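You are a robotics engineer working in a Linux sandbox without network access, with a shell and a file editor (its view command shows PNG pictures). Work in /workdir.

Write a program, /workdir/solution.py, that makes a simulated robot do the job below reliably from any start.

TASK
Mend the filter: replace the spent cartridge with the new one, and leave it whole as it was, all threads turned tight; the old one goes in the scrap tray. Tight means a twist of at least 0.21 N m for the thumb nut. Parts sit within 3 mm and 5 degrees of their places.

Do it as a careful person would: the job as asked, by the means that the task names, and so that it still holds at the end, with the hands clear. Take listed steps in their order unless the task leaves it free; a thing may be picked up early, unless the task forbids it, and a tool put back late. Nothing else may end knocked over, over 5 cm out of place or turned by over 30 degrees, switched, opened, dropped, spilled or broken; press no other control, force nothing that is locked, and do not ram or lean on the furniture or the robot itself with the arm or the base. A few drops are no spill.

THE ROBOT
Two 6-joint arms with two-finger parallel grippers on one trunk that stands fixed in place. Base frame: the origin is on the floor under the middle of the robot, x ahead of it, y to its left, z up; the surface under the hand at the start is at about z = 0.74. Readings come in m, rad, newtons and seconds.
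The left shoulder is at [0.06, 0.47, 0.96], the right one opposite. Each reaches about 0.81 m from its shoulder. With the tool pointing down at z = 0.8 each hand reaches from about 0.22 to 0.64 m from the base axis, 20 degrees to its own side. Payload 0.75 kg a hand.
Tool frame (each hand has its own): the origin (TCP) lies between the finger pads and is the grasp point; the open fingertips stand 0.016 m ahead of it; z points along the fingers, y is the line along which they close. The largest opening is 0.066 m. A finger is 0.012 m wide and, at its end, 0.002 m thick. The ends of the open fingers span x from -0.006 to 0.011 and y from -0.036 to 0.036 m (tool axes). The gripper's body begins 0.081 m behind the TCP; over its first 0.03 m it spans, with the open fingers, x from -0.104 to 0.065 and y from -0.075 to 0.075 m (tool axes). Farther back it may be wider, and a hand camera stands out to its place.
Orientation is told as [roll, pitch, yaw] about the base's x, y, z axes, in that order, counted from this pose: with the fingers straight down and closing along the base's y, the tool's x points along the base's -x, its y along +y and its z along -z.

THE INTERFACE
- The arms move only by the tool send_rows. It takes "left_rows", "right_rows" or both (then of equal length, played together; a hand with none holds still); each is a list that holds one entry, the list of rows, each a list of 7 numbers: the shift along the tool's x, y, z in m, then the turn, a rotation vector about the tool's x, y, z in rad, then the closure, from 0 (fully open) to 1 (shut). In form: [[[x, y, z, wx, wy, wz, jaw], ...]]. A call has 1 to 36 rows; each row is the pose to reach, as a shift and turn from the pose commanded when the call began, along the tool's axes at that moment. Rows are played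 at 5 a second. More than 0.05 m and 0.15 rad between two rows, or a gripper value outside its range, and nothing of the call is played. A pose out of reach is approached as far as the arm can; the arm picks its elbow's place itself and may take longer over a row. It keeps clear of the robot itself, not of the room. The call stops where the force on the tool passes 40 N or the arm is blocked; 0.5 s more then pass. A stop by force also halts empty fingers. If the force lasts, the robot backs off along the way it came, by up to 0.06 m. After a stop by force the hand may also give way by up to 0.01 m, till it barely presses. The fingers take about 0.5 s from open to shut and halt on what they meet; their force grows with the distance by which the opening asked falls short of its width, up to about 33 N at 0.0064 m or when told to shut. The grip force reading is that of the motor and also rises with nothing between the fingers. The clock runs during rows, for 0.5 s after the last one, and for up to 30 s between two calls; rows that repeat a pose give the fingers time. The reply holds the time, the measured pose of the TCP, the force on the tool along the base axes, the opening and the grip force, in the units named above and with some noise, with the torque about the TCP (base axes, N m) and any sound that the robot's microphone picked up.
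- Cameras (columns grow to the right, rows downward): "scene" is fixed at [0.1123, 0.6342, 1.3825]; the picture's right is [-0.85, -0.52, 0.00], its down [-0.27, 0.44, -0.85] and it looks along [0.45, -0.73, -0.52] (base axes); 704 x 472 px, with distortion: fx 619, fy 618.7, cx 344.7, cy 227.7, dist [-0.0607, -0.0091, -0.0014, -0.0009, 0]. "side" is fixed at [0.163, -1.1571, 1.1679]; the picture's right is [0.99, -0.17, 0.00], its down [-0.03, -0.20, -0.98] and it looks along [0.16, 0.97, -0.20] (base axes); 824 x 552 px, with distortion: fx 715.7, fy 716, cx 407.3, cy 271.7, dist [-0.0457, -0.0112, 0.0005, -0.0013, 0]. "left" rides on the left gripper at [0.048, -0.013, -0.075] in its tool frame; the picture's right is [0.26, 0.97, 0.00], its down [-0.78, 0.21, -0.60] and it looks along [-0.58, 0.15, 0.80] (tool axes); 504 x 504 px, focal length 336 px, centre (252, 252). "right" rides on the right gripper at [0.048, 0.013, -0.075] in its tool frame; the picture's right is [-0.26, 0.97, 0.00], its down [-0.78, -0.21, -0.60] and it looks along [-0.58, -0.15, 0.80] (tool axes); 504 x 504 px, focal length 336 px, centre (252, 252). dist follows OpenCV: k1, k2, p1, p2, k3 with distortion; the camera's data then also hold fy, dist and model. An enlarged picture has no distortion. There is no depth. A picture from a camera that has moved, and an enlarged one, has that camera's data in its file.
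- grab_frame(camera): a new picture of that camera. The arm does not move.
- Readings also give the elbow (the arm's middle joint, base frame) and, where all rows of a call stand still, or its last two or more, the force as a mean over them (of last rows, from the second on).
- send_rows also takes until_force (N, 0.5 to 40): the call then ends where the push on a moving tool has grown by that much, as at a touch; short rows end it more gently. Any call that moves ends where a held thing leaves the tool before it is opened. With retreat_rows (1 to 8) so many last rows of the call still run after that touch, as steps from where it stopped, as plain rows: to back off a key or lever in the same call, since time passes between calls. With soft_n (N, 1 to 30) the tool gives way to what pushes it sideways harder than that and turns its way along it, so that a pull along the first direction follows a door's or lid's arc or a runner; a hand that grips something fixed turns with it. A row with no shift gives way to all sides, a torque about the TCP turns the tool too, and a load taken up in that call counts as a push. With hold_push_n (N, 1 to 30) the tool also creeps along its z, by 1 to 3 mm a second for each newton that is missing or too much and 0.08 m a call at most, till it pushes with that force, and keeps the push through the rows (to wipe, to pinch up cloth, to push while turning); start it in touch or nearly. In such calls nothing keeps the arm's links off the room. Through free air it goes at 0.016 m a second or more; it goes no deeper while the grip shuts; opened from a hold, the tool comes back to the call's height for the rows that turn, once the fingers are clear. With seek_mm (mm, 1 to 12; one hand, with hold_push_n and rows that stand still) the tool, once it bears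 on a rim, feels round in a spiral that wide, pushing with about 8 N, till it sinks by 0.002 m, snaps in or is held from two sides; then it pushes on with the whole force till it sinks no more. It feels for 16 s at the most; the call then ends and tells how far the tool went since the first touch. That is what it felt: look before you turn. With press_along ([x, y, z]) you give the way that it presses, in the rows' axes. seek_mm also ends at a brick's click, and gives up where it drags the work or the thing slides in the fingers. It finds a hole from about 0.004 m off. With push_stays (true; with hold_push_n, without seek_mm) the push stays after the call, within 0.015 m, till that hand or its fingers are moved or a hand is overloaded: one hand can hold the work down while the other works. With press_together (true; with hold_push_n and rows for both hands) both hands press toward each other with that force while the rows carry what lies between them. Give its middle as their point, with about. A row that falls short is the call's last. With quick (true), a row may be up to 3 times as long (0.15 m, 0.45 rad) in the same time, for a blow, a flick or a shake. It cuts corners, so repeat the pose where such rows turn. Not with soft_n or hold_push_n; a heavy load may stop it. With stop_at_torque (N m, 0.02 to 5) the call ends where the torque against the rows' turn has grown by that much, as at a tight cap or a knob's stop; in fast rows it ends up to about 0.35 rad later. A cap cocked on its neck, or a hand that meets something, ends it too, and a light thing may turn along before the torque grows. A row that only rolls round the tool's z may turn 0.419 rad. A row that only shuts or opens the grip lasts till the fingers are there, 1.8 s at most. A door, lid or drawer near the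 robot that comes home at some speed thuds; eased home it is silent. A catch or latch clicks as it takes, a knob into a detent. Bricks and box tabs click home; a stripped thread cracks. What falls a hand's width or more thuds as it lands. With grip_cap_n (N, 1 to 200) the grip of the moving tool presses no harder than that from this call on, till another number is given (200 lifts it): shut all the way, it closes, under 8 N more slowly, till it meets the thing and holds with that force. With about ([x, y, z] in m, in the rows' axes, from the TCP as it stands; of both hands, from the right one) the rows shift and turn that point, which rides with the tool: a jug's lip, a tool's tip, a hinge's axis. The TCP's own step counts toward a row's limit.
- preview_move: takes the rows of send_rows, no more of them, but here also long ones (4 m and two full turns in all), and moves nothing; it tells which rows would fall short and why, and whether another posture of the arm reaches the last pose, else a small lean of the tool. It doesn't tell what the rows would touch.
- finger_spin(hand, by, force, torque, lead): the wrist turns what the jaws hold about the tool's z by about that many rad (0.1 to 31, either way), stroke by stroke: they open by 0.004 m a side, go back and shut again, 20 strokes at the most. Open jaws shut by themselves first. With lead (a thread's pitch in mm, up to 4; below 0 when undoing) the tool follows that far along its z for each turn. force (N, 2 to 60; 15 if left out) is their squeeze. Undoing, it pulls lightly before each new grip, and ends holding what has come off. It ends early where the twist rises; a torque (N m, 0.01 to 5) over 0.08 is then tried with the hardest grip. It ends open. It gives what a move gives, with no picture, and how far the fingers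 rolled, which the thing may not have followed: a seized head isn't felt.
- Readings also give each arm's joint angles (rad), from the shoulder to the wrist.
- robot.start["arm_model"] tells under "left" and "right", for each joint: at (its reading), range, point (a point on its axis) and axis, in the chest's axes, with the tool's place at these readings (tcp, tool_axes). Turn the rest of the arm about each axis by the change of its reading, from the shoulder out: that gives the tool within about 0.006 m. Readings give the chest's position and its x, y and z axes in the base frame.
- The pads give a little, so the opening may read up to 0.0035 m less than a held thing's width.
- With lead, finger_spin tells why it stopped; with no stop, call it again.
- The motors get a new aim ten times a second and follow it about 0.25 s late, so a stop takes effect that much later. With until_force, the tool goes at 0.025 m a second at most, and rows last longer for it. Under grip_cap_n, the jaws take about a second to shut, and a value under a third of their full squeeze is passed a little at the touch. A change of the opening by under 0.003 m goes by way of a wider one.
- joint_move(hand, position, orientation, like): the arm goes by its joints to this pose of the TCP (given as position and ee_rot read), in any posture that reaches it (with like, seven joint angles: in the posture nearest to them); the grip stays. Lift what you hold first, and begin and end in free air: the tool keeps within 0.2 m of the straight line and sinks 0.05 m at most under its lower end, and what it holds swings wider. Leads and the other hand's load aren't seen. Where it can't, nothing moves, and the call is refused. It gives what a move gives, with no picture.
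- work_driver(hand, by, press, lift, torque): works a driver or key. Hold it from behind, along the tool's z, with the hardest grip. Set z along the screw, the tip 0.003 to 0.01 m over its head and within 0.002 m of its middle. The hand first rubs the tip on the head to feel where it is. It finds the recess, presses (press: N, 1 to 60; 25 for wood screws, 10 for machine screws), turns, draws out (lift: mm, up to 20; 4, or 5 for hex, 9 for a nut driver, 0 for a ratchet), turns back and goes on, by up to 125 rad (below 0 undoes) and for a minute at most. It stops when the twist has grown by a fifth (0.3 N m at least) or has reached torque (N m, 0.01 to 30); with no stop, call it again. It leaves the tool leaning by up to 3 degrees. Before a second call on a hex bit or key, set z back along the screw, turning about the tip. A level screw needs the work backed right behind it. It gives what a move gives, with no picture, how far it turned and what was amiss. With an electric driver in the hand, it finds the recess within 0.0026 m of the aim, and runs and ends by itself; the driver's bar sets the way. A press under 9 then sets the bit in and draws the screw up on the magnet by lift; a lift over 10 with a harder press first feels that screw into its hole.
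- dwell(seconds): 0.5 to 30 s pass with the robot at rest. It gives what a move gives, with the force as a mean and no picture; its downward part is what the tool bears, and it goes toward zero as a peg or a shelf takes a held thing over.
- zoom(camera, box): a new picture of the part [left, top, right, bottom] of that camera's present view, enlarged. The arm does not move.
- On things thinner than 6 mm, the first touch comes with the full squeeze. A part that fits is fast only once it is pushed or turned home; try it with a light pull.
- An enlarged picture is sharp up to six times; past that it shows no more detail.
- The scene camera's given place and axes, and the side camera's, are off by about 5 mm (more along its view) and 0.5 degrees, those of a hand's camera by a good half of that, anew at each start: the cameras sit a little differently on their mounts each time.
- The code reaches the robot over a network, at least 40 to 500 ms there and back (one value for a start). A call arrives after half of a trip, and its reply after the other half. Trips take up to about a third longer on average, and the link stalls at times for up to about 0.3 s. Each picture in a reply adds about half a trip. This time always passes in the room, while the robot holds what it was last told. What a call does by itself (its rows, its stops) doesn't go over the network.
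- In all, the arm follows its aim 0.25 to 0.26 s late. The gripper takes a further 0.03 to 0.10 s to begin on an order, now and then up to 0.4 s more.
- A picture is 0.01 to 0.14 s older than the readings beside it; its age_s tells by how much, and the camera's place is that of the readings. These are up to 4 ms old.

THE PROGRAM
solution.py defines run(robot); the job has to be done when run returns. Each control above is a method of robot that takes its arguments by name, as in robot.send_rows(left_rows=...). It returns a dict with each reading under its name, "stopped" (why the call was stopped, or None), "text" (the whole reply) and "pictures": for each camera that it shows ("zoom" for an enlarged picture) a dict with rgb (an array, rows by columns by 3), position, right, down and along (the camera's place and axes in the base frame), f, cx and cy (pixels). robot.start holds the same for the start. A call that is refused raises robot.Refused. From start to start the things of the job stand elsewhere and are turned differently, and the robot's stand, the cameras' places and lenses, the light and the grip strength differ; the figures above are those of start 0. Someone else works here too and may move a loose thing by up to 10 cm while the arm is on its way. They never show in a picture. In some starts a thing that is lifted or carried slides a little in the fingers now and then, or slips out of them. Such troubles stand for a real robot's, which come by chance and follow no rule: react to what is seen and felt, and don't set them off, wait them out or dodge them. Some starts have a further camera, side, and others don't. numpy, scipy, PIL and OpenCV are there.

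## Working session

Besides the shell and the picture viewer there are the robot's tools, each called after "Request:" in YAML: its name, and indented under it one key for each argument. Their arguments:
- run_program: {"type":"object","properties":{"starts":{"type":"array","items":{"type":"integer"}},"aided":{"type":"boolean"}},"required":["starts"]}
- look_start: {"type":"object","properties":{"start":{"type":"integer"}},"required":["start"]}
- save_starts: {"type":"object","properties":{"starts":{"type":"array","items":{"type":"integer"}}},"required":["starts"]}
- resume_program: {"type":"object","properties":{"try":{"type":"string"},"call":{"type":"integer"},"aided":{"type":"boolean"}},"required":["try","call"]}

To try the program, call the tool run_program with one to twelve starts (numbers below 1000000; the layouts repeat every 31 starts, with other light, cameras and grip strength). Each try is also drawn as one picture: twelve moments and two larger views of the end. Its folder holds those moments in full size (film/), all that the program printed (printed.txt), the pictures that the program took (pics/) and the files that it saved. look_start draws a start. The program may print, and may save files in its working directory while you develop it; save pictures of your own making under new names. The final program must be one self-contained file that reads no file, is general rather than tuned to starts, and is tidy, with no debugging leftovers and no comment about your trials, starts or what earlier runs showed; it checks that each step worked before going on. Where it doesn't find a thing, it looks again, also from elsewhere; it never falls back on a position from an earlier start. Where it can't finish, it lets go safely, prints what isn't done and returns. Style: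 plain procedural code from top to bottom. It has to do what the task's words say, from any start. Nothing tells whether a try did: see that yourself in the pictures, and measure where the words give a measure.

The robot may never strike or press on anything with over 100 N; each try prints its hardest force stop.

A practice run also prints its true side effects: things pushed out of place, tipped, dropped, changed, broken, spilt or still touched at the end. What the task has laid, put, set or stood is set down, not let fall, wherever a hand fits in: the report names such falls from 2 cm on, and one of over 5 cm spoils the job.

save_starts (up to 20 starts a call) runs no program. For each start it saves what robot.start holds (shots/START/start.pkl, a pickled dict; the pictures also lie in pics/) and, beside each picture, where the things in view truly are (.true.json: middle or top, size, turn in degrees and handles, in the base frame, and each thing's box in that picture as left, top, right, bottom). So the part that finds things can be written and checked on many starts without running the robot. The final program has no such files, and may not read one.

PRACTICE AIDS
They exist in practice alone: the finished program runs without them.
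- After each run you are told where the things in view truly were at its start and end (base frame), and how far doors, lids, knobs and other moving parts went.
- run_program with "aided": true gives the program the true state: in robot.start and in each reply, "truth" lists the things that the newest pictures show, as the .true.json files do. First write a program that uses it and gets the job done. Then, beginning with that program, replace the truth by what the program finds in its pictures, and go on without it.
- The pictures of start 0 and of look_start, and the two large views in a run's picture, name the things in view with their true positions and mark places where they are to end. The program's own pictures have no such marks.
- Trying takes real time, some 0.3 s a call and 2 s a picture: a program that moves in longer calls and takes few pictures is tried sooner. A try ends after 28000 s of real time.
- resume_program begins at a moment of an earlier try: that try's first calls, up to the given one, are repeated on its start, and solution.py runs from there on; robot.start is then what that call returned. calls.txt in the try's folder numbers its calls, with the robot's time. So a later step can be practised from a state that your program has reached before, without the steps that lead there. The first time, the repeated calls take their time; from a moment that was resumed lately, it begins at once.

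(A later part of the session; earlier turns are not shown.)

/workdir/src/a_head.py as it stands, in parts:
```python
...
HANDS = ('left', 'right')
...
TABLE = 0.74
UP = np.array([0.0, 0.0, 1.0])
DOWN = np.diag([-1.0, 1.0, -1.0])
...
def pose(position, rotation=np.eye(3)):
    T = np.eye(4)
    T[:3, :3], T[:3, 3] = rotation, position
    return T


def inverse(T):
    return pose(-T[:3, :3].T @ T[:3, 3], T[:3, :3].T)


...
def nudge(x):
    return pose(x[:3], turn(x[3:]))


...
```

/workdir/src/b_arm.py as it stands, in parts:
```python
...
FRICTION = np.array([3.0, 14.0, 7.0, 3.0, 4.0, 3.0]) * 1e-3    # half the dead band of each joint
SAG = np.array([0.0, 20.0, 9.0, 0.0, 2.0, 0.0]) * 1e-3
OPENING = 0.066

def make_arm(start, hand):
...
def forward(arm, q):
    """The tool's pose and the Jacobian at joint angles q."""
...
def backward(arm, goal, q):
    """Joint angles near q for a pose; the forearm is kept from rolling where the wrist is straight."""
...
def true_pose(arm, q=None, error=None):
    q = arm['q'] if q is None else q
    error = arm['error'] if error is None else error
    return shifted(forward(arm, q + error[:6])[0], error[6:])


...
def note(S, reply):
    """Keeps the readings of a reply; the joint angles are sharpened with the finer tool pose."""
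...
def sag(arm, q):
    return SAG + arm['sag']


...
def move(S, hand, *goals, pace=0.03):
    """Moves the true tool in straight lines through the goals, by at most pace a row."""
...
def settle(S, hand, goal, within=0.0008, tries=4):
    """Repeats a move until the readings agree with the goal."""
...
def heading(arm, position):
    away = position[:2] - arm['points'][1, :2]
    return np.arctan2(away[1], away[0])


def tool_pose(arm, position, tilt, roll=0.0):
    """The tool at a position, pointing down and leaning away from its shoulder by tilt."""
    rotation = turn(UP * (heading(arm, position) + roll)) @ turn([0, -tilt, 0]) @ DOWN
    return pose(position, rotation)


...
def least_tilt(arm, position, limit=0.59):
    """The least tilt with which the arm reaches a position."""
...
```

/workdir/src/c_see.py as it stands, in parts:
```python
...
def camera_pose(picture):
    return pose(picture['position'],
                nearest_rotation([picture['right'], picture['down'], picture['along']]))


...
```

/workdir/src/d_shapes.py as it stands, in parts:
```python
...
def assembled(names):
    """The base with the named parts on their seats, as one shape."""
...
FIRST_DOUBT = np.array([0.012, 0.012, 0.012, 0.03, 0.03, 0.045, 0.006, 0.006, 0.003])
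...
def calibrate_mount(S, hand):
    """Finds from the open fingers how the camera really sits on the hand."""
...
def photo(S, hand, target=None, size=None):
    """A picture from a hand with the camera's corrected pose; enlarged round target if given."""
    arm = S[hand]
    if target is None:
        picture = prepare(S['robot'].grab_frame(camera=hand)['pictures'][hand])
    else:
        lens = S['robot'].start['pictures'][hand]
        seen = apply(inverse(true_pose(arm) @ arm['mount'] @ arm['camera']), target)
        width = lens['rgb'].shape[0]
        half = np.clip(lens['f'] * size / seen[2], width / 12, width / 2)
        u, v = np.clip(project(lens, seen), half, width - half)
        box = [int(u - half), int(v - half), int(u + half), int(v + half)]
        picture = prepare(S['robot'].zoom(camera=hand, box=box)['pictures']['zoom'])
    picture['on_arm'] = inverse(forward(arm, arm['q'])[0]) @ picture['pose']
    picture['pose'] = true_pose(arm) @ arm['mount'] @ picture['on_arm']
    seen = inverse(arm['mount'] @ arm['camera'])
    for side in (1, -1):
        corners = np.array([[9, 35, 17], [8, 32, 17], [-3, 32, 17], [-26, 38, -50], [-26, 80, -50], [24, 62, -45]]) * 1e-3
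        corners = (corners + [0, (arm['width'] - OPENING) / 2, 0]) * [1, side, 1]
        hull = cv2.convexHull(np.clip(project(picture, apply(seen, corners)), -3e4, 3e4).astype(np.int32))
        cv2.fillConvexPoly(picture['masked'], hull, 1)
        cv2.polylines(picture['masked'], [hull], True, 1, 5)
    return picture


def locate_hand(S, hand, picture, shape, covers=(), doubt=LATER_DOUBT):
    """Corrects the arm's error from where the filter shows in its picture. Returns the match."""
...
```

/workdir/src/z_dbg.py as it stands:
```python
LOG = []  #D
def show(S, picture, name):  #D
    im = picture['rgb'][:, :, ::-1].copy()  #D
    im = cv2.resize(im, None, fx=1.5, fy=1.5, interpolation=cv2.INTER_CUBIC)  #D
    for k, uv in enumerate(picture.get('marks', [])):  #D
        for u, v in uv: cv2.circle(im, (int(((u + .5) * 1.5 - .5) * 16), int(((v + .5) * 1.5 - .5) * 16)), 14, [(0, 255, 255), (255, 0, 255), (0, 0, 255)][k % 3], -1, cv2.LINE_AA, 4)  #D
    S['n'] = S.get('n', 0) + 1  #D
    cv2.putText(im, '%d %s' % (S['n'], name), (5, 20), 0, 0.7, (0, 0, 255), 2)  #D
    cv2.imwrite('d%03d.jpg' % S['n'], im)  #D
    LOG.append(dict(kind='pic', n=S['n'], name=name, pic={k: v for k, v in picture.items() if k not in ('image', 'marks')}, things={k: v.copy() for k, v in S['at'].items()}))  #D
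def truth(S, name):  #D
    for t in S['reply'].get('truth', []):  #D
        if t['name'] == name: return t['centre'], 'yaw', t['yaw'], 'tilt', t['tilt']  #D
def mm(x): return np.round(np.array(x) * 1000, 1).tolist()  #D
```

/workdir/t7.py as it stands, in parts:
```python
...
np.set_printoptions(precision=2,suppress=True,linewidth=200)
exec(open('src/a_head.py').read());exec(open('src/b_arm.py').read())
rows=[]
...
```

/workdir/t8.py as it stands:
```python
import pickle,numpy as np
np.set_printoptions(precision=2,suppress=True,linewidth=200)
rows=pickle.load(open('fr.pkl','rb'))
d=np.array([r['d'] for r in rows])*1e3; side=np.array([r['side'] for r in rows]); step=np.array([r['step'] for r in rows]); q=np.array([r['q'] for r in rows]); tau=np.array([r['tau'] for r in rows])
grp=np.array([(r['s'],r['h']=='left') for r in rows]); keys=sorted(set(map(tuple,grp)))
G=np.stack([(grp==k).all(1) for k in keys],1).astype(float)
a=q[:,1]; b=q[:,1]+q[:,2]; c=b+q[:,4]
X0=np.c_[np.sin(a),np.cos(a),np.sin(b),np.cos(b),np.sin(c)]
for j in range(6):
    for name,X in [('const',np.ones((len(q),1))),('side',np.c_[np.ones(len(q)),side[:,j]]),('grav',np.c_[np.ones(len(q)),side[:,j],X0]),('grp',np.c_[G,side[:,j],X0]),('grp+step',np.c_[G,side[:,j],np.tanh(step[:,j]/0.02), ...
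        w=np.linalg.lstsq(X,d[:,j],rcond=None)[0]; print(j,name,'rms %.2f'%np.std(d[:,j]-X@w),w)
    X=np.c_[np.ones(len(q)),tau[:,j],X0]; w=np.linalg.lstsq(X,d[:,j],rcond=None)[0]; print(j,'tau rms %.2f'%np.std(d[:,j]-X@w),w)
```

```bash
cd /workdir && export OPENBLAS_NUM_THREADS=1 && cat >> t8.py <<'E'
print('-----')
J=np.array([r['J'] for r in rows])
X=np.c_[np.ones(len(q)),X0]
res=np.stack([d[:,j]-X@np.linalg.lstsq(X,d[:,j],rcond=None)[0] for j in range(6)],1)
print(np.corrcoef(res.T))
cart=np.einsum('nij,nj->ni',J,res); print('cart rms',cart.std(0))
print('auto',[round(np.corrcoef(cart[1:,k],cart[:-1,k])[0,1],2) for k in range(6)])
print('auto q',[round(np.corrcoef(res[1:,k],res[:-1,k])[0,1],2) for k in range(6)])
for i in range(51,153): print(rows[i]['s'],rows[i]['h'][0],'q',q[i,[1,2,4]],'step',np.round(step[i,[1,2,4]]*1e3),'d',np.round(d[i,[1,2,4]]),'res',np.round(res[i,[1,2,4]]),'cart',np.round(cart[i],1))
E
python3 t8.py | sed -n '/-----/,$p'
```

```text
-----
[[ 1.   -0.05  0.06 -0.28 -0.06  0.46]
 [-0.05  1.   -0.64 -0.03  0.42  0.01]
 [ 0.06 -0.64  1.   -0.01 -0.86 -0.01]
 [-0.28 -0.03 -0.01  1.    0.04 -0.72]
 [-0.06  0.42 -0.86  0.04  1.    0.  ]
 [ 0.46  0.01 -0.01 -0.72  0.    1.  ]]
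cart rms [0.92 0.87 1.86 2.96 2.47 2.38]
auto [np.float64(0.07), np.float64(0.08), np.float64(0.07), np.float64(-0.08), np.float64(-0.1), np.float64(0.07)]
auto q [np.float64(0.04), np.float64(0.11), np.float64(0.11), np.float64(-0.02), np.float64(0.12), np.float64(0.13)]
8 r q [0.85 0.63 1.63] step [ 1044. -1264.   228.] d [29. -9.  7.] res [  6. -16.   7.] cart [ 3.2 -1.   1.4  0.3 -4.6 -2. ]
8 r q [0.87 0.53 1.69] step [  23. -106.   72.] d [15. 16. -4.] res [-9. 14. -7.] cart [ 0.9 -1.5  1.2  1.3 -2.8  0.5]
8 r q [0.84 0.63 1.65] step [-32. 110. -51.] d [26.  4.  7.] res [ 3. -3.  7.] cart [ 0.5 -1.7 -0.7 -3.5  6.7 -1.6]
8 r q [0.85 0.64 1.63] step [  3.   3. -19.] d [22. 16. -2.] res [-1.  8. -2.] cart [-1.2 -0.4 -1.9 -5.   2.5 -3.3]
8 r q [1.   0.3  1.81] step [ 133. -287.  153.] d [ 41. -52.  36.] res [ 16. -48.  29.] cart [ 0.1 -0.4  4.5  2.3 -1.2 -0.4]
8 r q [0.88 0.58 1.67] step [-135.  299. -145.] d [31. -1.  2.] res [ 8. -7.  2.] cart [ 0.2  0.7 -2.6 -2.4  1.4 -2.4]
8 r q [0.86 0.63 1.63] step [-29.  50. -38.] d [28.  7.  2.] res [ 5. -1.  2.] cart [-0.4 -0.1 -2.4 -4.4  3.7 -3.2]
8 r q [0.76 0.81 1.53] step [-96. 178. -95.] d [24. 10. -2.] res [ 2. -1. -1.] cart [ 0.6 -0.2 -0.7 -0.4 -0.1  2.4]
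8 r q [0.84 0.64 1.62] step [  75. -161.   80.] d [23. -6. 10.] res [  0. -13.   9.] cart [ 0.5  0.1  3.9  3.8 -1.7 -4. ]
8 r q [0.85 0.63 1.63] step [10. -6. 10.] d [14.  6.  3.] res [-9. -1.  2.] cart [-0.7  0.2  5.1  4.3 -5.4 -3. ]
8 r q [0.48 1.14 1.12] step [-367.  516. -508.] d [24.  9.  0.] res [ 4.  0. -1.] cart [ 0.4  0.  -2.1 -3.4  0.3 -1.7]
8 r q [0.47 1.14 1.12] step [-19.   3.   1.] d [22.  9.  1.] res [ 2.  0. -1.] cart [-0.7  0.9 -1.3 -1.9 -0.3 -0.2]
8 r q [0.48 1.15 1.12] step [ 7. 14. -4.] d [22.  5.  2.] res [ 2. -3.  0.] cart [-0.2  1.1  0.3  1.5 -0.7  2.9]
8 r q [0.48 1.15 1.12] step [-4. -5.  2.] d [24.  7. -3.] res [ 4. -1. -4.] cart [ 1.1  0.7 -1.6  1.4 -0.5 -0.5]
8 r q [0.52 1.06 1.16] step [ 48. -88.  47.] d [21.  9.  1.] res [ 0.  1. -1.] cart [ 0.3 -0.3 -0.5 -0.5 -0.1 -0.1]
8 r q [0.49 1.12 1.14] step [-33.  59. -19.] d [20. 13. -4.] res [-1.  5. -6.] cart [-0.6  0.6 -1.   2.2 -0.  -3.8]
8 r q [0.48 1.14 1.12] step [-12.  23. -15.] d [24.  4.  3.] res [ 4. -5.  1.] cart [ 0.6  0.7 -0.7  0.   0.9 -2.3]
8 r q [0.45 1.18 1.12] step [-33.  36.  -4.] d [22.  9.  3.] res [2. 0. 1.] cart [ 0.5 -0.6 -1.5 -0.8  4.7 -0.6]
8 r q [0.49 1.12 1.15] step [ 35. -48.  28.] d [22.  4.  7.] res [ 2. -5.  5.] cart [ 0.6 -0.5  0.3 -3.5 -0.5 -0.9]
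8 r q [0.48 1.14 1.13] step [-10.  10. -20.] d [21. 11. -1.] res [ 1.  2. -2.] cart [-0.2  0.1 -1.2 -0.1  1.2  1.4]
8 r q [0.34 1.65 1.15] step [-136.  512.   19.] d [11. 12. -1.] res [-6.  2.  0.] cart [-0.4 -0.   2.1  1.8 -3.7  3.8]
8 r q [0.36 1.62 1.16] step [ 27. -28.  11.] d [16.  8.  3.] res [-1. -2.  5.] cart [-0.9  0.8  1.2 -1.6 -0.6  1.2]
8 r q [0.35 1.63 1.16] step [-4.  8.  3.] d [13. 15. -1.] res [-4.  5.  0.] cart [-1.3 -0.7  0.4 -1.8 -0.5 -2.8]
8 r q [0.34 1.65 1.14] step [ -7.  16. -11.] d [17.  5. -3.] res [ 0. -5. -2.] cart [ 1.4  1.4  1.4  6.1 -3.5  2.5]
8 r q [0.31 1.67 1.12] step [-28.  28. -20.] d [17.  6. -2.] res [ 0. -4. -1.] cart [ 0.5  1.8  1.1  4.9 -2.7  2.8]
8 r q [0.35 1.62 1.18] step [ 40. -46.  59.] d [24.  1.  5.] res [  6. -10.   6.] cart [ 1.   1.  -0.2 -4.1  0.3 -0.3]
8 r q [0.34 1.65 1.15] step [-16.  36. -31.] d [20.  5. -2.] res [ 3. -5. -1.] cart [-0.   2.3  0.2  2.3 -2.4  1.1]
8 r q [0.4  1.58 1.18] step [ 60. -58.  31.] d [27. -5.  6.] res [  9. -16.   8.] cart [ 1.4  2.6  0.4 -0.   1.3 -3.5]
8 r q [0.35 1.64 1.15] step [-56.  65. -24.] d [18.  4. -1.] res [ 1. -6.  0.] cart [ 1.   1.6  1.3  5.9 -1.   0.8]
8 r q [0.34 1.65 1.15] step [-0. 11.  0.] d [17. 10.  0.] res [-0. -0.  1.] cart [-1.   0.6  0.1 -1.8 -0.3  3.1]
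8 r q [0.61 1.13 0.6 ] step [ 260. -496. -564.] d [ 29. -10.  11.] res [  7. -20.   9.] cart [ 2.8  1.4  3.2  3.9 -1.9 -2.9]
8 r q [0.58 1.22 0.56] step [-38.  92. -39.] d [25.  6.  6.] res [ 3. -4.  5.] cart [ 0.4  0.1 -0.7 -3.7  0.2 -0.4]
8 r q [0.61 1.12 0.63] step [ 30. -98.  58.] d [19. 11.  6.] res [-4.  1.  4.] cart [-0.2 -0.9  1.5 -0.6  1.4 -0.3]
8 r q [0.61 1.16 0.59] step [ -8.  30. -34.] d [25. 10. -2.] res [ 3. -0. -4.] cart [-0.5  1.  -1.   2.2  1.  -1.3]
8 r q [0.59 1.21 0.53] step [-25.  61. -60.] d [30.  1.  2.] res [  8. -10.   0.] cart [ 1.7  1.3 -0.8 -0.4 -4.1 -1.7]
8 r q [0.61 1.13 0.62] step [ 19. -75.  90.] d [20.  9.  6.] res [-3. -2.  4.] cart [-0.5 -0.1  2.   1.7  2.5  1. ]
8 r q [0.6  1.16 0.59] step [-11.  29. -38.] d [27.  7.  5.] res [ 4. -4.  4.] cart [ 0.5  0.1 -1.6 -3.5  1.9  1.8]
8 r q [0.63 1.11 0.61] step [ 13. -32.  11.] d [28. -4. 11.] res [  5. -15.  10.] cart [ 0.9  1.2  1.8 -0.3 -0.1 -1.5]
8 r q [0.61 1.15 0.59] step [-21.  32. -11.] d [24. 14. -3.] res [ 2.  3. -4.] cart [-1.1  0.7 -2.  -0.   1.5  2.3]
8 r q [0.61 1.14 0.6 ] step [  1. -16.  13.] d [19. 13.  1.] res [-3.  3. -0.] cart [-0.8 -0.1  1.1  1.6  0.8  1. ]
8 r q [0.18 1.87 0.68] step [-420.  726.   84.] d [15. 14. -7.] res [ -1.   9. -11.] cart [-0.8 -0.5 -2.   2.9 -0.1  2. ]
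8 r q [0.15 1.92 0.63] step [-25.  55. -49.] d [17.  6. -1.] res [ 2.  2. -6.] cart [ 0.3  0.2 -1.   1.  -2.   2.8]
8 r q [0.18 1.87 0.69] step [ 30. -47.  60.] d [16.  5.  6.] res [ 1. -0.  3.] cart [ 0.6 -1.1 -0.6 -3.7  1.   1.8]
8 r q [0.18 1.86 0.69] step [ 1. -2. -6.] d [22. -1.  5.] res [ 6. -7.  2.] cart [ 2.3  0.5 -0.6 -2.4 -1.9 -1.3]
8 r q [0.2  1.81 0.75] step [ 13. -51.  62.] d [19.  7.  2.] res [ 4. -0. -1.] cart [ 1.9 -1.1 -1.5 -2.9  0.4 -2.7]
8 r q [0.21 1.85 0.67] step [  9.  46. -74.] d [20.  8.  1.] res [ 4.  3. -3.] cart [-0.2 -0.6 -2.4 -3.2  1.6  2.7]
8 r q [0.18 1.87 0.69] step [-16.  14.  15.] d [15.  9.  1.] res [-1.  4. -2.] cart [ 0.4 -1.2 -0.7  1.   2.2 -2.5]
8 r q [0.26 1.8  0.68] step [ 78. -65.  -9.] d [20.  5.  4.] res [ 2. -1.  1.] cart [-0.1 -0.1 -0.9 -2.   1.4  3.4]
8 r q [0.18 1.85 0.71] step [-76.  53.  19.] d [12.  3.  9.] res [-3. -3.  6.] cart [ 0.4 -0.2  2.1  2.3  2.1 -2.1]
8 r q [0.19 1.86 0.7 ] step [ 12.  19. -16.] d [18.  6.  9.] res [2. 1. 5.] cart [-0.6 -1.1 -1.5 -6.   5.1  1.6]
8 r q [-0.22  1.9   1.4 ] step [-396.   38.  704.] d [4. 8. 0.] res [ 3. -4.  1.] cart [1.4 0.1 0.3 2.5 1.8 0.3]
3 l q [0.83 0.68 1.6 ] step [ 1031. -1255.   221.] d [  4.  46. -24.] res [-19.  38. -23.] cart [-2.2  0.4 -0.6 -5.  -1.2  0.1]
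3 l q [0.86 0.64 1.64] step [ 27. -48.  47.] d [22. 10. -1.] res [-1.  2. -1.] cart [ 1.1  1.1 -0.1  2.3 -2.3  1.8]
3 l q [0.86 0.63 1.62] step [ -0.  -9. -11.] d [20. 10. -6.] res [-3.  2. -6.] cart [ 0.4 -0.8  0.9 -4.6 -4.2  1. ]
3 l q [0.85 0.65 1.62] step [-7.  6.  7.] d [21. 23. -7.] res [-2. 15. -7.] cart [-0.7  1.  -3.6  6.   2.8 -2.3]
3 l q [0.97 0.4  1.77] step [ 117. -240.  148.] d [20. -2.  7.] res [-4. -2.  3.] cart [-0.2  0.   3.1 -3.  -2.3 -3.8]
3 l q [0.92 0.48 1.7 ] step [-48. 102. -77.] d [ 22. -13.  10.] res [ -2. -15.   7.] cart [ 0.3 -0.8  5.7 -8.9 -4.6  0.8]
3 l q [0.83 0.68 1.6 ] step [-90. 192. -90.] d [21. 21. -8.] res [-1. 13. -7.] cart [-0.1  1.  -3.1  3.6  2.2  1.5]
3 l q [0.83 0.7  1.56] step [ -1.  -7. -28.] d [ 15.  36. -18.] res [ -7.  27. -18.] cart [-1.   0.8 -3.8  1.7  0.1 -1. ]
3 l q [0.85 0.64 1.62] step [ 19. -60.  69.] d [23.  3.  1.] res [-0. -4.  0.] cart [ 1.1  0.   1.5 -4.1 -1.7 -0.2]
3 l q [0.85 0.64 1.63] step [-6. 15. -2.] d [25. -1.  5.] res [ 2. -8.  5.] cart [ 0.7  0.1  1.2 -1.1  0.   3. ]
3 l q [0.48 1.14 1.12] step [-367.  501. -504.] d [24.  8. -1.] res [ 4. -1. -2.] cart [-0.1 -1.  -1.6  2.3 -1.7 -3.9]
3 l q [0.45 1.23 1.04] step [-35.  92. -87.] d [21.  4.  5.] res [ 2. -6.  4.] cart [-0.5 -1.2  1.   1.  -2.1  2.7]
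3 l q [0.47 1.13 1.14] step [ 26. -88.  95.] d [19.  3.  8.] res [-2. -5.  6.] cart [ 0.5  0.5  2.4 -1.8  0.6  0.2]
3 l q [0.48 1.14 1.13] step [ 5.  4. -6.] d [19. 10.  2.] res [-1.  2.  0.] cart [-0.1  0.4  0.1  1.8 -1.1 -1.4]
3 l q [0.5  1.1  1.13] step [ 24. -33.  -3.] d [22.  6.  3.] res [ 2. -2.  1.] cart [ 1.   0.5 -0.3 -0.5  2.2  3.8]
3 l q [0.48 1.16 1.09] step [-29.  57. -36.] d [23.  7.  1.] res [ 2. -2. -1.] cart [-0.1 -0.8 -0.7  1.  -1.1 -2.4]
3 l q [0.48 1.14 1.12] step [ -1. -13.  30.] d [21. -0.  4.] res [ 1. -8.  2.] cart [ 1.5 -0.4  2.7 -2.9 -5.4  1. ]
3 l q [0.47 1.15 1.14] step [-5. 18. 17.] d [22.  8.  1.] res [ 2. -1. -0.] cart [ 0.4 -0.1 -0.8  1.2 -0.1  1.8]
3 l q [0.47 1.14 1.12] step [ -4.  -8. -19.] d [21.  5.  2.] res [ 1. -4.  0.] cart [ 0.3 -0.7  0.9 -2.2 -1.4 -3.6]
3 l q [0.48 1.15 1.11] step [10.  3. -7.] d [19. 11. -3.] res [-1.  3. -4.] cart [ 0.8  0.4 -0.  -2.5 -1.3 -0.8]
3 l q [0.35 1.64 1.15] step [-133.  499.   41.] d [21.  7. -2.] res [ 3. -3. -1.] cart [ 1.4  0.1 -0.7  2.6 -3.  -2.1]
3 l q [0.3  1.7  1.13] step [-53.  63.  -9.] d [24.  2. -2.] res [ 7. -8. -1.] cart [ 1.5 -1.6 -1.  -0.9 -0.6  0.1]
3 l q [0.34 1.65 1.15] step [ 39. -48.  10.] d [22.  3.  4.] res [ 5. -7.  5.] cart [ 1.1 -0.4 -0.1  3.4  0.3  2.6]
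3 l q [0.34 1.64 1.17] step [ 3. -3. 19.] d [20.  8.  4.] res [ 3. -2.  5.] cart [-0.7 -0.  -0.4  3.8  4.2  1.7]
3 l q [0.36 1.59 1.18] step [ 20. -45.   9.] d [21.  6.  2.] res [ 3. -5.  3.] cart [ 1.3  0.1 -0.   2.3 -0.2  0.9]
3 l q [0.34 1.64 1.15] step [-16.  50. -25.] d [14.  9. -2.] res [-3. -1. -0.] cart [-0.  -1.   1.7 -4.4 -2.4 -4.2]
3 l q [0.34 1.65 1.15] step [3. 3. 7.] d [17. 15. -0.] res [-1.  5.  1.] cart [-1.3  1.3 -1.2  5.2  2.3  1.6]
3 l q [0.33 1.66 1.16] step [-6.  6.  7.] d [18.  9.  3.] res [ 0. -1.  4.] cart [-0.6 -0.   0.2  3.   1.5 -1.5]
3 l q [0.33 1.66 1.15] step [-1.  0. -8.] d [17.  9. -3.] res [-0. -1. -1.] cart [ 0.5 -0.5  0.5 -2.5 -1.7 -1.9]
3 l q [0.35 1.63 1.16] step [ 19. -21.  16.] d [20.  3.  4.] res [ 2. -8.  5.] cart [ 0.8 -1.   1.1 -0.7  0.3  2.7]
3 l q [0.6  1.16 0.58] step [ 255. -477. -574.] d [20. 14. -4.] res [-2.  3. -6.] cart [-1.5 -1.1  1.  -5.7 -0.1 -3.1]
3 l q [0.66 1.04 0.7 ] step [  55. -123.  117.] d [21. 14. -2.] res [-2.  4. -4.] cart [ 1.3  1.1  0.4 -1.3 -2.1  2.6]
3 l q [0.61 1.15 0.59] step [ -53.  103. -100.] d [27. 14. -4.] res [ 4.  3. -6.] cart [ 1.   0.3 -3.2  1.5  0.2  4.1]
3 l q [0.61 1.14 0.6 ] step [-7. -5. 10.] d [26. 13. -1.] res [ 4.  2. -2.] cart [ 0.3  0.3 -3.1  4.8 -0.3  3.5]
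3 l q [0.58 1.17 0.62] step [-31.  29.  20.] d [22. 12.  5.] res [0. 1. 4.] cart [-0.2  0.7 -1.   3.4  3.7  1.9]
3 l q [0.6  1.15 0.6 ] step [  8. -18. -30.] d [25. -1.  7.] res [  2. -11.   6.] cart [-0.2 -1.8  2.5 -4.2  0.9 -3.1]
3 l q [0.6  1.16 0.59] step [ 7.  5. -5.] d [20. 17.  0.] res [-3.  7. -1.] cart [-0.6  1.  -0.7  1.6  1.7 -5.2]
3 l q [0.63 1.15 0.54] step [ 31.  -4. -59.] d [23.  0. 10.] res [ -0. -11.   8.] cart [ 2.1  0.2  3.6 -1.2 -2.6  5.3]
3 l q [0.6  1.16 0.58] step [-44.  14.  44.] d [25. 10. -0.] res [ 2. -1. -2.] cart [ 2.1  0.8 -0.7 -0.7 -0.7  0. ]
3 l q [0.6  1.15 0.59] step [ 5. -7.  7.] d [24.  2. 10.] res [ 1. -9.  9.] cart [ 0.1 -0.5  1.6  1.5  0.4 -6.6]
3 l q [0.17 1.87 0.69] step [-415.  717.   93.] d [ 6. 11.  3.] res [-10.   5.  -1.] cart [-0.7  0.9  2.7 -3.7 -3.9 -3.5]
3 l q [0.18 1.86 0.69] step [ 12. -11.   4.] d [17.  7.  5.] res [1. 1. 2.] cart [-1.7 -0.5 -1.   3.2  2.  -2.9]
3 l q [0.17 1.87 0.68] step [ -2.  17. -17.] d [14.  6.  4.] res [-2.  0.  0.] cart [ 0.   0.1  0.6 -0.4 -1.3 -2.2]
3 l q [0.19 1.86 0.69] step [17. -7.  8.] d [16.  6.  4.] res [0. 1. 0.] cart [-0.3  0.1 -0.3 -0.3  1.9  2.1]
3 l q [0.14 1.9  0.68] step [-41.  38.  -6.] d [15.  9. -2.] res [ 1.  3. -5.] cart [ 1.1  0.9 -1.  -0.3 -2.   1. ]
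3 l q [0.19 1.85 0.71] step [ 55. -45.  31.] d [18.  4.  6.] res [ 2. -2.  3.] cart [-0.7 -0.3 -0.8  2.   4.  -0.1]
3 l q [0.18 1.86 0.69] step [ -4.  12. -24.] d [12. 11.  1.] res [-4.  5. -3.] cart [-0.5  0.9  0.2 -0.1 -2.1  2.3]
3 l q [0.19 1.88 0.64] step [  8.  29. -49.] d [20.  2.  4.] res [ 4. -3.  0.] cart [ 0.3 -0.6 -0.8  2.2 -1.1 -0.2]
3 l q [0.17 1.88 0.67] step [-18.   2.  25.] d [13.  7.  2.] res [-2.  1. -2.] cart [ 0.9  0.8  0.4 -1.7 -1.   6. ]
3 l q [0.19 1.86 0.69] step [ 24. -21.  24.] d [18.  7.  4.] res [2. 2. 0.] cart [-0.2  0.7 -1.6  2.6  3.5  1.4]
3 l q [-0.22  1.9   1.4 ] step [-395.   38.  710.] d [6. 6. 2.] res [ 4. -7.  2.] cart [ 2.  -0.1  0.8  1.1 -1.5  1.4]
```

```bash
cd /workdir && export OPENBLAS_NUM_THREADS=1 && cat > t9.py <<'E'
import pickle,numpy as np
np.set_printoptions(precision=2,suppress=True,linewidth=200)
rows=pickle.load(open('fr.pkl','rb'))
d=np.array([r['d'] for r in rows])*1e3; side=np.array([r['side'] for r in rows]); step=np.array([r['step'] for r in rows]); q=np.array([r['q'] for r in rows]); tau=np.array([r['tau'] for r in rows])
J=np.array([r['J'] for r in rows])
a=q[:,1]; b=q[:,1]+q[:,2]; c=b+q[:,4]
ok=q[:,2]>0.8
for j in (1,2,4):
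    for name,X in [('Jz',np.c_[np.ones(len(q)),J[:,2,j]]),('sin',np.c_[np.sin(a),np.sin(b),np.sin(c)]),('sin1',np.c_[np.ones(len(q)),np.sin(a)]),('sin2',np.c_[np.sin(a),np.sin(b)])]:
        w=np.linalg.lstsq(X[ok],d[ok,j],rcond=None)[0]; print(j,name,'rms %.2f'%np.std((d[:,j]-X@w)[ok]),w)
# cartesian z error vs z direction
z=np.einsum('nj,nj->n',J[:,2],d); 
X=np.c_[np.ones(len(q)),J[:,2,1],side[:,1],side[:,2],side[:,4]]
w=np.linalg.lstsq(X,z,rcond=None)[0]; print(w,np.std(z-X@w))
for s in (8,3,12):
    L=pickle.load(open(f'runs/008_start{s}/log.pkl','rb'))
    for i,e in enumerate(L[:-1]):
        if e['kind']=='dwell': print(np.round((e['q']-L[i-1]['q'])*1e3,1),e['w'],L[i-1]['w'])
E
python3 t9.py; cat runs/007_start8/printed.txt | head -40 | cut -c1-900
```

```text
1 Jz rms 3.81 [ -0.01 -35.65]
1 sin rms 3.35 [21.06 11.33 -0.09]
1 sin1 rms 3.26 [10.22 22.48]
1 sin2 rms 3.35 [21.   11.32]
2 Jz rms 4.43 [ 5.06 -9.3 ]
2 sin rms 4.42 [-1.92  8.85  1.95]
2 sin1 rms 4.46 [7.99 1.03]
2 sin2 rms 4.44 [-0.59  9.07]
4 Jz rms 3.54 [  0.48 -15.13]
4 sin rms 3.53 [-1.78  1.01  3.54]
4 sin1 rms 3.62 [1.22 0.94]
4 sin2 rms 3.61 [0.64 1.41]
[ 9.71 43.83  0.2  -0.37  0.22] 1.8496324724082531
[-0.  -0.4 -0.3 -0.   0.1 -0. ] [-1.02  1.02 -1.17 -0.02  0.    0.  ] [-0.5   1.3  -1.1  -0.06 -0.01  0.05]
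[ 0.1  0.2 -1.4 -0.4 -0.   0.1] [ 0.55 -0.66 -0.06  0.1   0.04  0.01] [ 0.3  -1.1  -0.1   0.07  0.02 -0.03]
[ 0.  -0.2  0.7  0.  -1.   0. ] [ 1.67 -1.8   0.14  0.04  0.07  0.03] [ 1.8  -2.6   0.1   0.05  0.08  0.02]
[-0.1 -0.3 -0.2 -0.   0.1 -0. ] [-1.64  2.33 -1.02 -0.06 -0.11 -0.02] [-2.2   1.5  -1.6  -0.1  -0.11 -0.01]
[-0.  -0.6  0.8 -0.  -0.4  0. ] [ 0.86 -1.34 -0.29  0.    0.01 -0.01] [ 1.   -2.5  -0.7   0.02  0.01 -0.01]
[ 0.1  0.5 -1.4  0.   0.5  0. ] [-4.01 -4.93 -1.53  0.02 -0.09  0.04] [-4.6  -5.4  -1.2   0.07 -0.09  0.01]
[ 0.1 -0.1 -2.4 -1.1  5.6  0.3] [-1.5  -1.81 -1.62  0.06 -0.03 -0.01] [-0.1   0.   -1.3   0.09 -0.01 -0.06]
[ 0.1  0.4 -1.3  0.   0.6  0. ] [-0.66 -1.08 -0.59  0.    0.02  0.02] [-1.3  -1.1  -0.7  -0.01  0.02  0.04]
[ 0.1 -0.3  0.6  0.  -0.2  0. ] [ 1.46  1.94  0.16 -0.14  0.01  0.  ] [ 0.9   2.1  -0.2  -0.05  0.03  0.06]
[-0.  -0.3  0.1  2.1 -1.4  0.1] [-0.16 -0.02 -0.67 -0.08  0.02  0.02] [ 0.2  -0.8  -0.9  -0.05  0.    0.05]
[-0.  -0.3 -0.2 -0.   0.1 -0. ] [-2.79  3.27 -1.41 -0.08 -0.05 -0.01] [-2.2   4.   -1.8  -0.08 -0.04  0.01]
[ 0.1 -0.1  0.4  0.  -1.1  0. ] [ 1.01 -1.28 -0.06  0.07  0.03  0.02] [ 0.7  -1.1   1.5   0.11  0.06 -0.02]
[ 0.2  0.  -0.2 -2.2 -0.9 -0.5] [ 1.99 -1.89 -0.11  0.02  0.1   0.04] [ 1.4  -2.4   0.2   0.06  0.1   0.  ]
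[-0.4 -0.6  1.3  0.2 -0.5  0.5] [ 1.34 -2.75  0.11  0.04 -0.08  0.01] [ 1.9  -2.2   0.    0.04 -0.02 -0.01]
[ 0.  -0.4  0.1 -0.2 -3.3 -0.4] [ 0.5  -0.67  0.15  0.06  0.07  0.03] [ 0.5  -1.5  -0.8   0.03  0.04 -0.02]
[-0.2 -0.1 -0.  -0.   0.1 -0.1] [ 0.25  0.33 -0.24  0.07 -0.04 -0.03] [ 0.4   0.9   0.1   0.05 -0.09 -0.01]
[-0.  -0.9  0.2 -0.   0.1 -0. ] [-0.73 -0.88 -0.73  0.   -0.01  0.02] [-2.3  -1.5  -1.2   0.05  0.01  0.  ]
[0. 0. 0. 0. 0. 0.] [ 1.54  1.72  0.11 -0.06  0.04  0.01] [ 1.2   1.6  -0.8  -0.09  0.02  0.01]
[ 0.1 -0.5  1.2  0.  -2.9 -0.3] [ 0.89  1.87  0.77 -0.1   0.04  0.02] [ 0.5   1.6   0.5  -0.09  0.02 -0.02]
[-0.  -0.1 -0.3 -0.   0.1 -0. ] [ 0.69  1.29 -0.05 -0.06  0.03  0.01] [ 0.6   0.8  -0.3  -0.07  0.02 -0.01]
[-0.1 -0.9  0.7 -0.  -0.9 -0. ] [ 3.12 -3.8   0.78  0.07  0.01  0.01] [ 3.2  -3.5   0.4   0.13  0.08 -0.05]
[ 0.  -0.1 -0.1 -0.   0.1 -0. ] [-0.06  0.03 -0.48 -0.08 -0.04 -0.02] [ 0.5   0.2   0.6  -0.08 -0.06  0.01]
[-0.  -0.3 -0.   0.  -0.2 -0. ] [ 0.94 -0.97  0.26  0.1   0.08  0.  ] [ 1.4  -1.   -0.4   0.07  0.09  0.01]
[-0.  -0.6  1.   0.5 -1.2 -0.2] [ 0.95 -1.45  0.31  0.07  0.06  0.  ] [ 0.3  -1.2   0.3   0.09  0.03  0.02]
[ 0.1 -0.2  0.   0.   0.1  0. ] [ 0.7  -1.67 -0.23  0.07  0.01 -0.04] [ 0.5  -0.7   0.2   0.03  0.03 -0.02]
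[-0.1  0.4 -1.6 -0.   0.5 -0.1] [-4.34 -5.46 -1.62  0.08 -0.06  0.02] [-5.5  -6.3  -1.2   0.05 -0.04  0.03]
[-0.  -0.2 -0.1  0.   0.1  0. ] [ 1.35  1.62 -0.02 -0.05 -0.04  0.02] [ 0.9   1.8   0.   -0.05  0.02  0.  ]
[-0.  -0.3 -0.3 -0.   0.2 -0. ] [ 0.09 -0.01 -1.33  0.11 -0.06  0.01] [ 0.1   0.   -1.2   0.08 -0.06 -0.01]
[-0.1 -0.   0.4 -0.  -1.2 -0. ] [ 0.9   1.28  0.06 -0.07  0.09  0.03] [ 1.4   1.9   0.5  -0.09  0.1  -0.01]
[ 0.  -0.6  1.3  0.  -1.   0. ] [ 1.08  1.51  0.19 -0.08  0.02  0.03] [ 1.7   1.3  -0.1  -0.15 -0.01 -0.01]
mount right [0.3, -2.2, 0.2, -0.8, 0.4, 1.8] 0.86
  hand right fix [-1.0, -7.9, 0.7, 0.9, 20.6, -16.7] match 0.58 350
[-7.2, -2.3, 1.4, 16.9, 11.8, 10.4, 0.1, -5.4, 0.0]
mount left [-2.1, -0.5, 3.0, 0.8, -0.0, -1.4] 0.87
  hand left fix [-3.3, 6.3, 2.7, -19.9, 38.5, 34.8] match 0.61 362
[-10.2, -4.9, 0.4, 41.6, 16.1, 16.8, 1.7, 6.5, 0.6]
tilt 0.0
settle 0.6
  hand left fix [2.4, -1.7, -0.9, 3.3, 1.8, 4.3] match 0.48 328
settle 1.4
  hand left fix [0.2, -0.5, -0.7, 2.8, 1.8, -0.4] match 0.47 289
settle 2.3
  hand left fix [0.2, 0.2, 0.0, 0.9, 0.8, -0.9] match 0.48 288
settle 2.7 ([0.433, 0.07, 0.884], 'yaw', -90.0, 'tilt', 0)
width 0.0307 [-0.7, 0.2, -2.6, 0.1, -2.1, -1.5]
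['time: 99.7', 'left_position: [0.432, 0.0648, 0.8906]', 'left_ee_rot: [-0.044, -0.026, 1.452]', 'left_force: [2.0, -3.4, 0.6]', 'left_mean force: [1.3, -1.62, 0.77]', 'left_torque: [0.07, 0.08, 0.03]', 'left_gripper_width: 0.0478', 'left_finger_force: 0.1', 'left_joint angles: [0.845, 0.763, 0.0, 0.962, -0.047, 1.401, 2.304]', 'fingers rolled: -6.004', 'strokes: 6']
[0.3, -0.5, 2.1, -8.8, -7.5, -2308.5]
([0.433, 0.07, 0.886], 'yaw', -115.0, 'tilt', 0)
['time: 153.0', 'left_position: [0.4326, 0.0662, 0.9024]', 'left_ee_rot: [-0.032, -0.042, 1.152]', 'left_force: [1.0, -1.9, 1.5]', 'left_mean force: [1.25, -1.18, 0.65]', 'left_torque: [0.07, 0.08, 0.01]', 'left_gripper_width: 0.0659', 'left_finger_force: 0.1', 'left_joint angles: [0.845, 0.756, 0.0, 0.934, -0.052, 1.44, 2.0]', 'fingers rolled: -6.004', 'strokes: 3']
[0.9, 0.8, -9.8, -15.8, -7.1, -2006.2]
([0.433, 0.07, 0.887], 'yaw', -133.0, 'tilt', 0)
['time: 236.9', 'left_position: [0.4341, 0.0614, 0.9079]', 'left_ee_rot: [-0.042, -0.004, 1.85]', 'left_force: [3.0, -3.6, 0.5]', 'left_mean force: [3.09, -3.52, 0.8]', 'left_torque: [0.0, 0.04, 0.03]', 'left_gripper_width: 0.0661', 'left_finger_force: 0.1', 'left_joint angles: [0.843, 0.773, 0.0, 0.885, -0.038, 1.47, 2.697]', 'fingers rolled: -4.904', 'strokes: 6']
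[-3.6, -1.3, -15.4, -7.1, 3.0, -2704.5]
([0.433, 0.07, 0.888], 'yaw', 147.0, 'tilt', 0)
['time: 272.6', 'left_position: [0.4314, 0.067, 0.9074]', 'left_ee_rot: [-0.028, -0.031, 1.552]', 'left_force: [-3.9, 4.7, -1.4]', 'left_mean force: [-2.34, 2.49, -0.66]', 'left_torque: [-0.02, -0.09, 0.01]', 'left_gripper_width: 0.0458', 'left_finger_force: 0.1', 'left_joint angles: [0.841, 0.761, 0.0, 0.906, -0.042, 1.478, 2.395]', 'fingers rolled: -6.004', 'strokes: 3']
[2.3, 0.5, -15.0, -29.7, 8.5, -2405.2]
([0.433, 0.07, 0.889], 'yaw', 130.0, 'tilt', 0)
['time: 307.1', 'left_position: [0.4325, 0.0644, 0.9093]', 'left_ee_rot: [-0.016, -0.04, 1.246]', 'left_force: [0.8, -0.2, 1.1]', 'left_mean force: [0.65, -0.95, 0.4]', 'left_torque: [0.03, 0.08, 0.02]', 'left_gripper_width: 0.0478', 'left_finger_force: 0.0', 'left_joint angles: [0.843, 0.777, 0.0, 0.874, -0.042, 1.497, 2.091]', 'fingers rolled: -6.004', 'strokes: 3']
[-0.3, -0.5, -16.7, -28.4, 12.3, -2098.9]
([0.433, 0.07, 0.89], 'yaw', 99.0, 'tilt', 0)
['time: 374.9', 'left_position: [0.4319, 0.0651, 0.9072]', 'left_ee_rot: [0.002, -0.042, 0.909]', 'left_force: [3.2, -3.8, 1.3]', 'left_mean force: [3.41, -3.63, 1.36]', 'left_torque: [0.08, 0.09, -0.01]', 'left_gripper_width: 0.0658', 'left_finger_force: 0.1', 'left_joint angles: [0.843, 0.777, 0.0, 0.88, -0.04, 1.494, 1.754]', 'fingers rolled: -6.004', 'strokes: 4']
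[0.5, -0.5, -14.7, -26.5, 20.0, -1762.5]
([0.433, 0.07, 0.891], 'yaw', 78.0, 'tilt', 0)
```

```bash
cd /workdir && export OPENBLAS_NUM_THREADS=1 && python3 - <<'E'
s=open('src/b_arm.py').read()
s=s.replace("SAG = np.array([0.0, 20.0, 9.0, 0.0, 2.0, 0.0]) * 1e-3\n","GIVE = np.array([0.0, 36.0, 24.0, 15.0, 15.0, 0.0]) * 1e-3      # each joint's sag per metre of lever\n")
s=s.replace("    return SAG + arm['sag']\n","    return arm['sag'] - GIVE * forward(arm, q)[1][2]\n")
open('src/b_arm.py','w').write(s)
E
cat > src/y_ck.py <<'E'
import os  #D
class Counter:  #D
    def __init__(self, robot): self.robot, self.calls, self.start, self.Refused = robot, 0, robot.start, robot.Refused  #D
    def __getattr__(self, name):  #D
        def call(**k):  #D
            self.calls += 1  #D
            return getattr(self.robot, name)(**k)  #D
        return call  #D
def mark(S, name):  #D
    print('== mark', name, 'call', S['robot'].calls, 't', S['reply']['time'])  #D
    pickle.dump(({k: v for k, v in S.items() if k not in ('robot', 'reply')}, S['robot'].calls), open('ck_%s.pkl' % name, 'wb'))  #D
def restore(robot, folder, name):  #D
    S, calls = pickle.load(open('/workdir/runs/%s/ck_%s.pkl' % (folder, name), 'rb'))  #D
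    S['robot'] = robot; robot.calls = calls; S['reply'] = robot.start  #D
    return S  #D
E
cat > expc.py <<'E'
def begin(robot):
    S={'robot':robot,'at':{}}
    for h in HANDS: S[h]=make_arm(robot.start,h)
    note(S,robot.start)
    for h in HANDS:
        arm=S[h]; arm['camera']=inverse(arm['read'])@camera_pose(robot.start['pictures'][h])
        arm['lens']={k:robot.start['pictures'][h][k] for k in ('f','cx','cy')}; arm['lens']['size']=robot.start['pictures'][h]['rgb'].shape[0]
        arm['park']=tool_pose(arm,np.array([0.27,0.25 if h=='left' else -0.25,1.03]),0.05)
        resync(S,h,arm['park'])
    th={t['name']:t for t in robot.start['truth']}
    S['at']['base']=pose(np.r_[th['filter bell']['centre'][:2],TABLE])
    S['th']=th
    return S
def resync(S,h,T):
    arm=S[h]
    note(S,S['robot'].joint_move(hand=h,position=T[:3,3].tolist(),orientation=Rotation.from_matrix(T[:3,:3]@DOWN).as_euler('xyz').tolist()))
    arm['command']=T; arm['aim']=backward(arm,T,arm['q'])
def view(S,h,back,z,tilt):
    arm=S[h]; F=S['at']['base'][:3,3]; a=heading(arm,F)
    return tool_pose(arm,np.r_[F[0]-back*np.cos(a),F[1]-back*np.sin(a),z],tilt)
def twist(S,hand,steps,**options):
    """Rows of (rise, roll, jaw), counted from the present command."""
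    arm=S[hand]; up=arm['command'][:3,:3].T@UP
    rows=[[*(up*rise).tolist(),0.0,0.0,float(roll),float(jaw)] for rise,roll,jaw in steps]
    reply=note(S,S['robot'].send_rows(**{hand+'_rows':[rows]},**options))
    arm['command']=arm['command']@nudge(np.array(rows[-1][:6])); arm['jaw']=rows[-1][6]
    guess=arm['aim'].copy(); guess[5]+=steps[-1][1]
    arm['aim']=backward(arm,arm['command'],guess)
    if reply['stopped']: print('STOP',reply['stopped'])
    return reply
def sweep(a,b,step=0.415):
    n=int(np.ceil(abs(b-a)/step)); return a+(b-a)*np.arange(1,n+1)/n
def run(robot):
    try: job(Counter(robot))
    finally: pickle.dump(LOG,open('log.pkl','wb'))
E
python3 - <<'E'
s=open('/workdir/src/d_shapes.py').read()
s=s.replace("lens = S['robot'].start['pictures'][hand]\n","lens = arm['lens']\n").replace("width = lens['rgb'].shape[0]","width = lens['size']")
open('/workdir/src/d_shapes.py','w').write(s)
E
cat > exp6.py <<'E'
def job(robot):
    S=begin(robot); F=S['at']['base'][:3,3]; whole=assembled(['bell','nut'])
    for h in ('right','left'):
        move(S,h,view(S,h,0.12,0.98,0.05)); calibrate_mount(S,h)
        p=photo(S,h); locate_hand(S,h,p,whole,doubt=FIRST_DOUBT); show(S,p,'first'); print(mm(S[h]['error']))
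        if h=='right': move(S,h,S[h]['park'])
    h='left'; arm=S[h]
    tilt=least_tilt(arm,np.r_[F[:2],0.915],0.598); print('tilt',tilt)
    G=tool_pose(arm,np.r_[F[:2],0.893],tilt)
    for goal in (tool_pose(arm,np.r_[F[:2],0.925],least_tilt(arm,np.r_[F[:2],0.925],0.598)),G):
        print('settle',mm(settle(S,h,goal,0.0012,3)))
        p=photo(S,h); locate_hand(S,h,p,whole); show(S,p,'nut')
    print('settle',mm(settle(S,h,G,0.0012,3)),truth(S,'thumb nut'))
    mark(S,'at_nut')
    z0=true_pose(arm)[2,3]; LOOSE=0.3; rise=0; pull=0
    for k in range(22):
        back=2.7-arm['aim'][5]
        steps=[(0,0,LOOSE)]+[(-pull+0.001*(k>0),r,LOOSE) for r in sweep(0,back)]
        z=steps[-1][0]; pull=0.012
        steps+=[(z,back,LOOSE),(z,back,1.0),(z+pull,back,1.0)]+[(z+pull,r,1.0) for r in sweep(back,back-5.4)]
        r=twist(S,h,steps)
        T=true_pose(arm); print(k,r['time'],'pos',mm(T[:3,3]-G[:3,3]),'w %.4f'%arm['width'],'q7 %.2f'%arm['q'][5],np.round(arm['wrench'],2),truth(S,'thumb nut'),flush=True)
        mark(S,'s%d'%k)
        if T[2,3]-z0>0.0011*(k+1)+0.007 or r['stopped']: break
    p=photo(S,h); show(S,p,'off')
E
cat > mk.sh <<'E'
#!/bin/bash
cd /workdir; cat src/a_head.py src/b_arm.py src/c_see.py src/d_shapes.py src/y_ck.py src/z_dbg.py expc.py "$@" > solution.py; python3 -m py_compile solution.py
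E
chmod +x mk.sh; ./mk.sh exp6.py
```

```text
(no output)
```

Request:
run_program:
  starts: [8]
  aided: true

```text
start 8: the program crashed; ended at 36 s after 21 calls; force stops 0; side effects: wf nut is still touched; picture: runs/009_start8/film.png
truly, at the start (base frame, m): new cartridge middle [0.301, 0.159, 0.787], turned -8.0 degrees; filter bell middle [0.433, 0.07, 0.822], turned -90.0 degrees; thumb nut middle [0.433, 0.07, 0.884], turned -90.0 degrees; spent cartridge middle [0.433, 0.07, 0.817], turned -90.0 degrees; scrap top [0.423, -0.145, 0.744], turned -90.0 degrees; scrap tray middle [0.423, -0.145, 0.754], turned -90.0 degrees; plunger knob middle [0.353, 0.425, 0.752], turned -90.0 degrees; locking collar middle [0.448, 0.425, 0.751], turned -90.0 degrees
truly, at the end (base frame, m): new cartridge middle [0.301, 0.159, 0.787], turned -8.0 degrees; filter bell middle [0.433, 0.07, 0.822], turned -90.0 degrees; thumb nut middle [0.433, 0.07, 0.886], turned -142.0 degrees; spent cartridge middle [0.433, 0.07, 0.817], turned -90.0 degrees; scrap top [0.423, -0.145, 0.744], turned -90.0 degrees; scrap tray middle [0.423, -0.145, 0.754], turned -90.0 degrees; leaflet middle [0.701, -0.035, 0.873], turned -90.0 degrees; locking collar middle [0.448, 0.425, 0.751], turned -90.0 degrees; cane sugar box middle [0.348, -0.512, 0.755], turned 3.0 degrees; plunger knob middle [0.353, 0.425, 0.752], turned -90.0 degrees; spout middle [0.552, 0.437, 0.787], turned -90.0 degrees; shipping label middle [0.531, -0.492, 0.815], turned -90.0 degrees; spout holder middle [0.578, 0.465, 0.752], turned -90.0 degrees
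mount right [0.2, -2.3, -0.2, -0.6, 0.4, 1.4] 0.86
  hand right fix [-1.1, -8.0, 1.1, 1.2, 19.8, -17.0] match 0.58 348
[-7.2, -2.8, 1.2, 16.5, 11.9, 10.7, -0.1, -5.5, 0.1]
mount left [-2.2, -0.5, 3.0, 0.5, 0.0, -1.1] 0.86
  hand left fix [-3.3, 6.4, 2.6, -19.8, 37.9, 34.5] match 0.61 359
[-10.3, -4.9, 0.5, 41.3, 15.7, 16.4, 1.6, 6.6, 0.6]
tilt 0.0
settle 1.1
  hand left fix [2.5, -2.0, -0.9, 3.2, 2.9, 3.1] match 0.52 329
settle 1.6
  hand left fix [0.3, -0.4, -0.6, 3.4, 1.1, 0.7] match 0.46 289
settle 1.2 ([0.433, 0.07, 0.884], 'yaw', -90.0, 'tilt', 0)
== mark at_nut call 19 t 29.5
0 35.8 pos [-0.1, -0.6, 2.0] w 0.0283 q7 2.66 [  4.4   -4.6  -10.4   -0.13   0.16  -0.03] ([0.433, 0.07, 0.886], 'yaw', -142.0, 'tilt', 0)
== mark s0 call 20 t 35.8
Traceback (most recent call last):
  File "solution.py", line 617, in run
    try: job(Counter(robot))
         ~~~^^^^^^^^^^^^^^^^
  File "solution.py", line 639, in job
    r=twist(S,h,steps)
  File "solution.py", line 608, in twist
    reply=note(S,S['robot'].send_rows(**{hand+'_rows':[rows]},**options))
                 ~~~~~~~~~~~~~~~~~~~~^^^^^^^^^^^^^^^^^^^^^^^^^^^^^^^^^^^
  File "solution.py", line 561, in call
    return getattr(self.robot, name)(**k)  #D
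           ~~~~~~~~~~~~~~~~~~~~~~~~~^^^^^
Refused: row 2 steps farther than a row can; nothing moved
```

```bash
cd /workdir && sed -i 's/guess\[5\]+=steps/guess[5]-=steps/' expc.py && cat > exp6b.py <<'E'
def job(robot):
    S=restore(robot,'009_start8','at_nut'); h='left'; arm=S[h]; F=S['at']['base'][:3,3]
    G=true_pose(arm)
    z0=true_pose(arm)[2,3]; LOOSE=0.3; rise=0; pull=0
    for k in range(22):
        back=2.7+arm['aim'][5]
        z=-pull+0.001*(k>0)
        steps=[(z,0,arm['jaw']),(z,0,LOOSE)]+[(z,r,LOOSE) for r in sweep(0,back)]
        pull=0.010
        steps+=[(z,back,LOOSE),(z,back,1.0),(z+pull,back,1.0)]+[(z+pull,r,1.0) for r in sweep(back,back-5.4)]
        r=twist(S,h,steps)
        T=true_pose(arm); print(k,r['time'],'pos',mm(T[:3,3]-G[:3,3]),'w %.4f'%arm['width'],'q7 %.2f'%arm['q'][5],np.round(arm['wrench'],2),truth(S,'thumb nut'),flush=True)
        mark(S,'s%d'%k)
        if T[2,3]-z0>0.0011*(k+1)+0.005 or r['stopped']: break
    p=photo(S,h); show(S,p,'off')
E
./mk.sh exp6b.py; cat runs/009_start8/calls.txt | cut -c1-200
```

```text
1 1.4 s joint_move
2 3.1 s joint_move
3 6.4 s send_rows
4 6.4 s grab_frame
5 6.8 s grab_frame
6 10.0 s send_rows
7 12.4 s send_rows
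8 12.5 s grab_frame
9 12.7 s grab_frame
10 17.4 s send_rows
11 18.9 s send_rows
12 19.0 s grab_frame
13 21.3 s send_rows
14 22.9 s send_rows
15 24.5 s send_rows
16 24.6 s grab_frame
17 26.3 s send_rows
18 27.9 s send_rows
19 29.5 s send_rows
20 35.8 s send_rows
```

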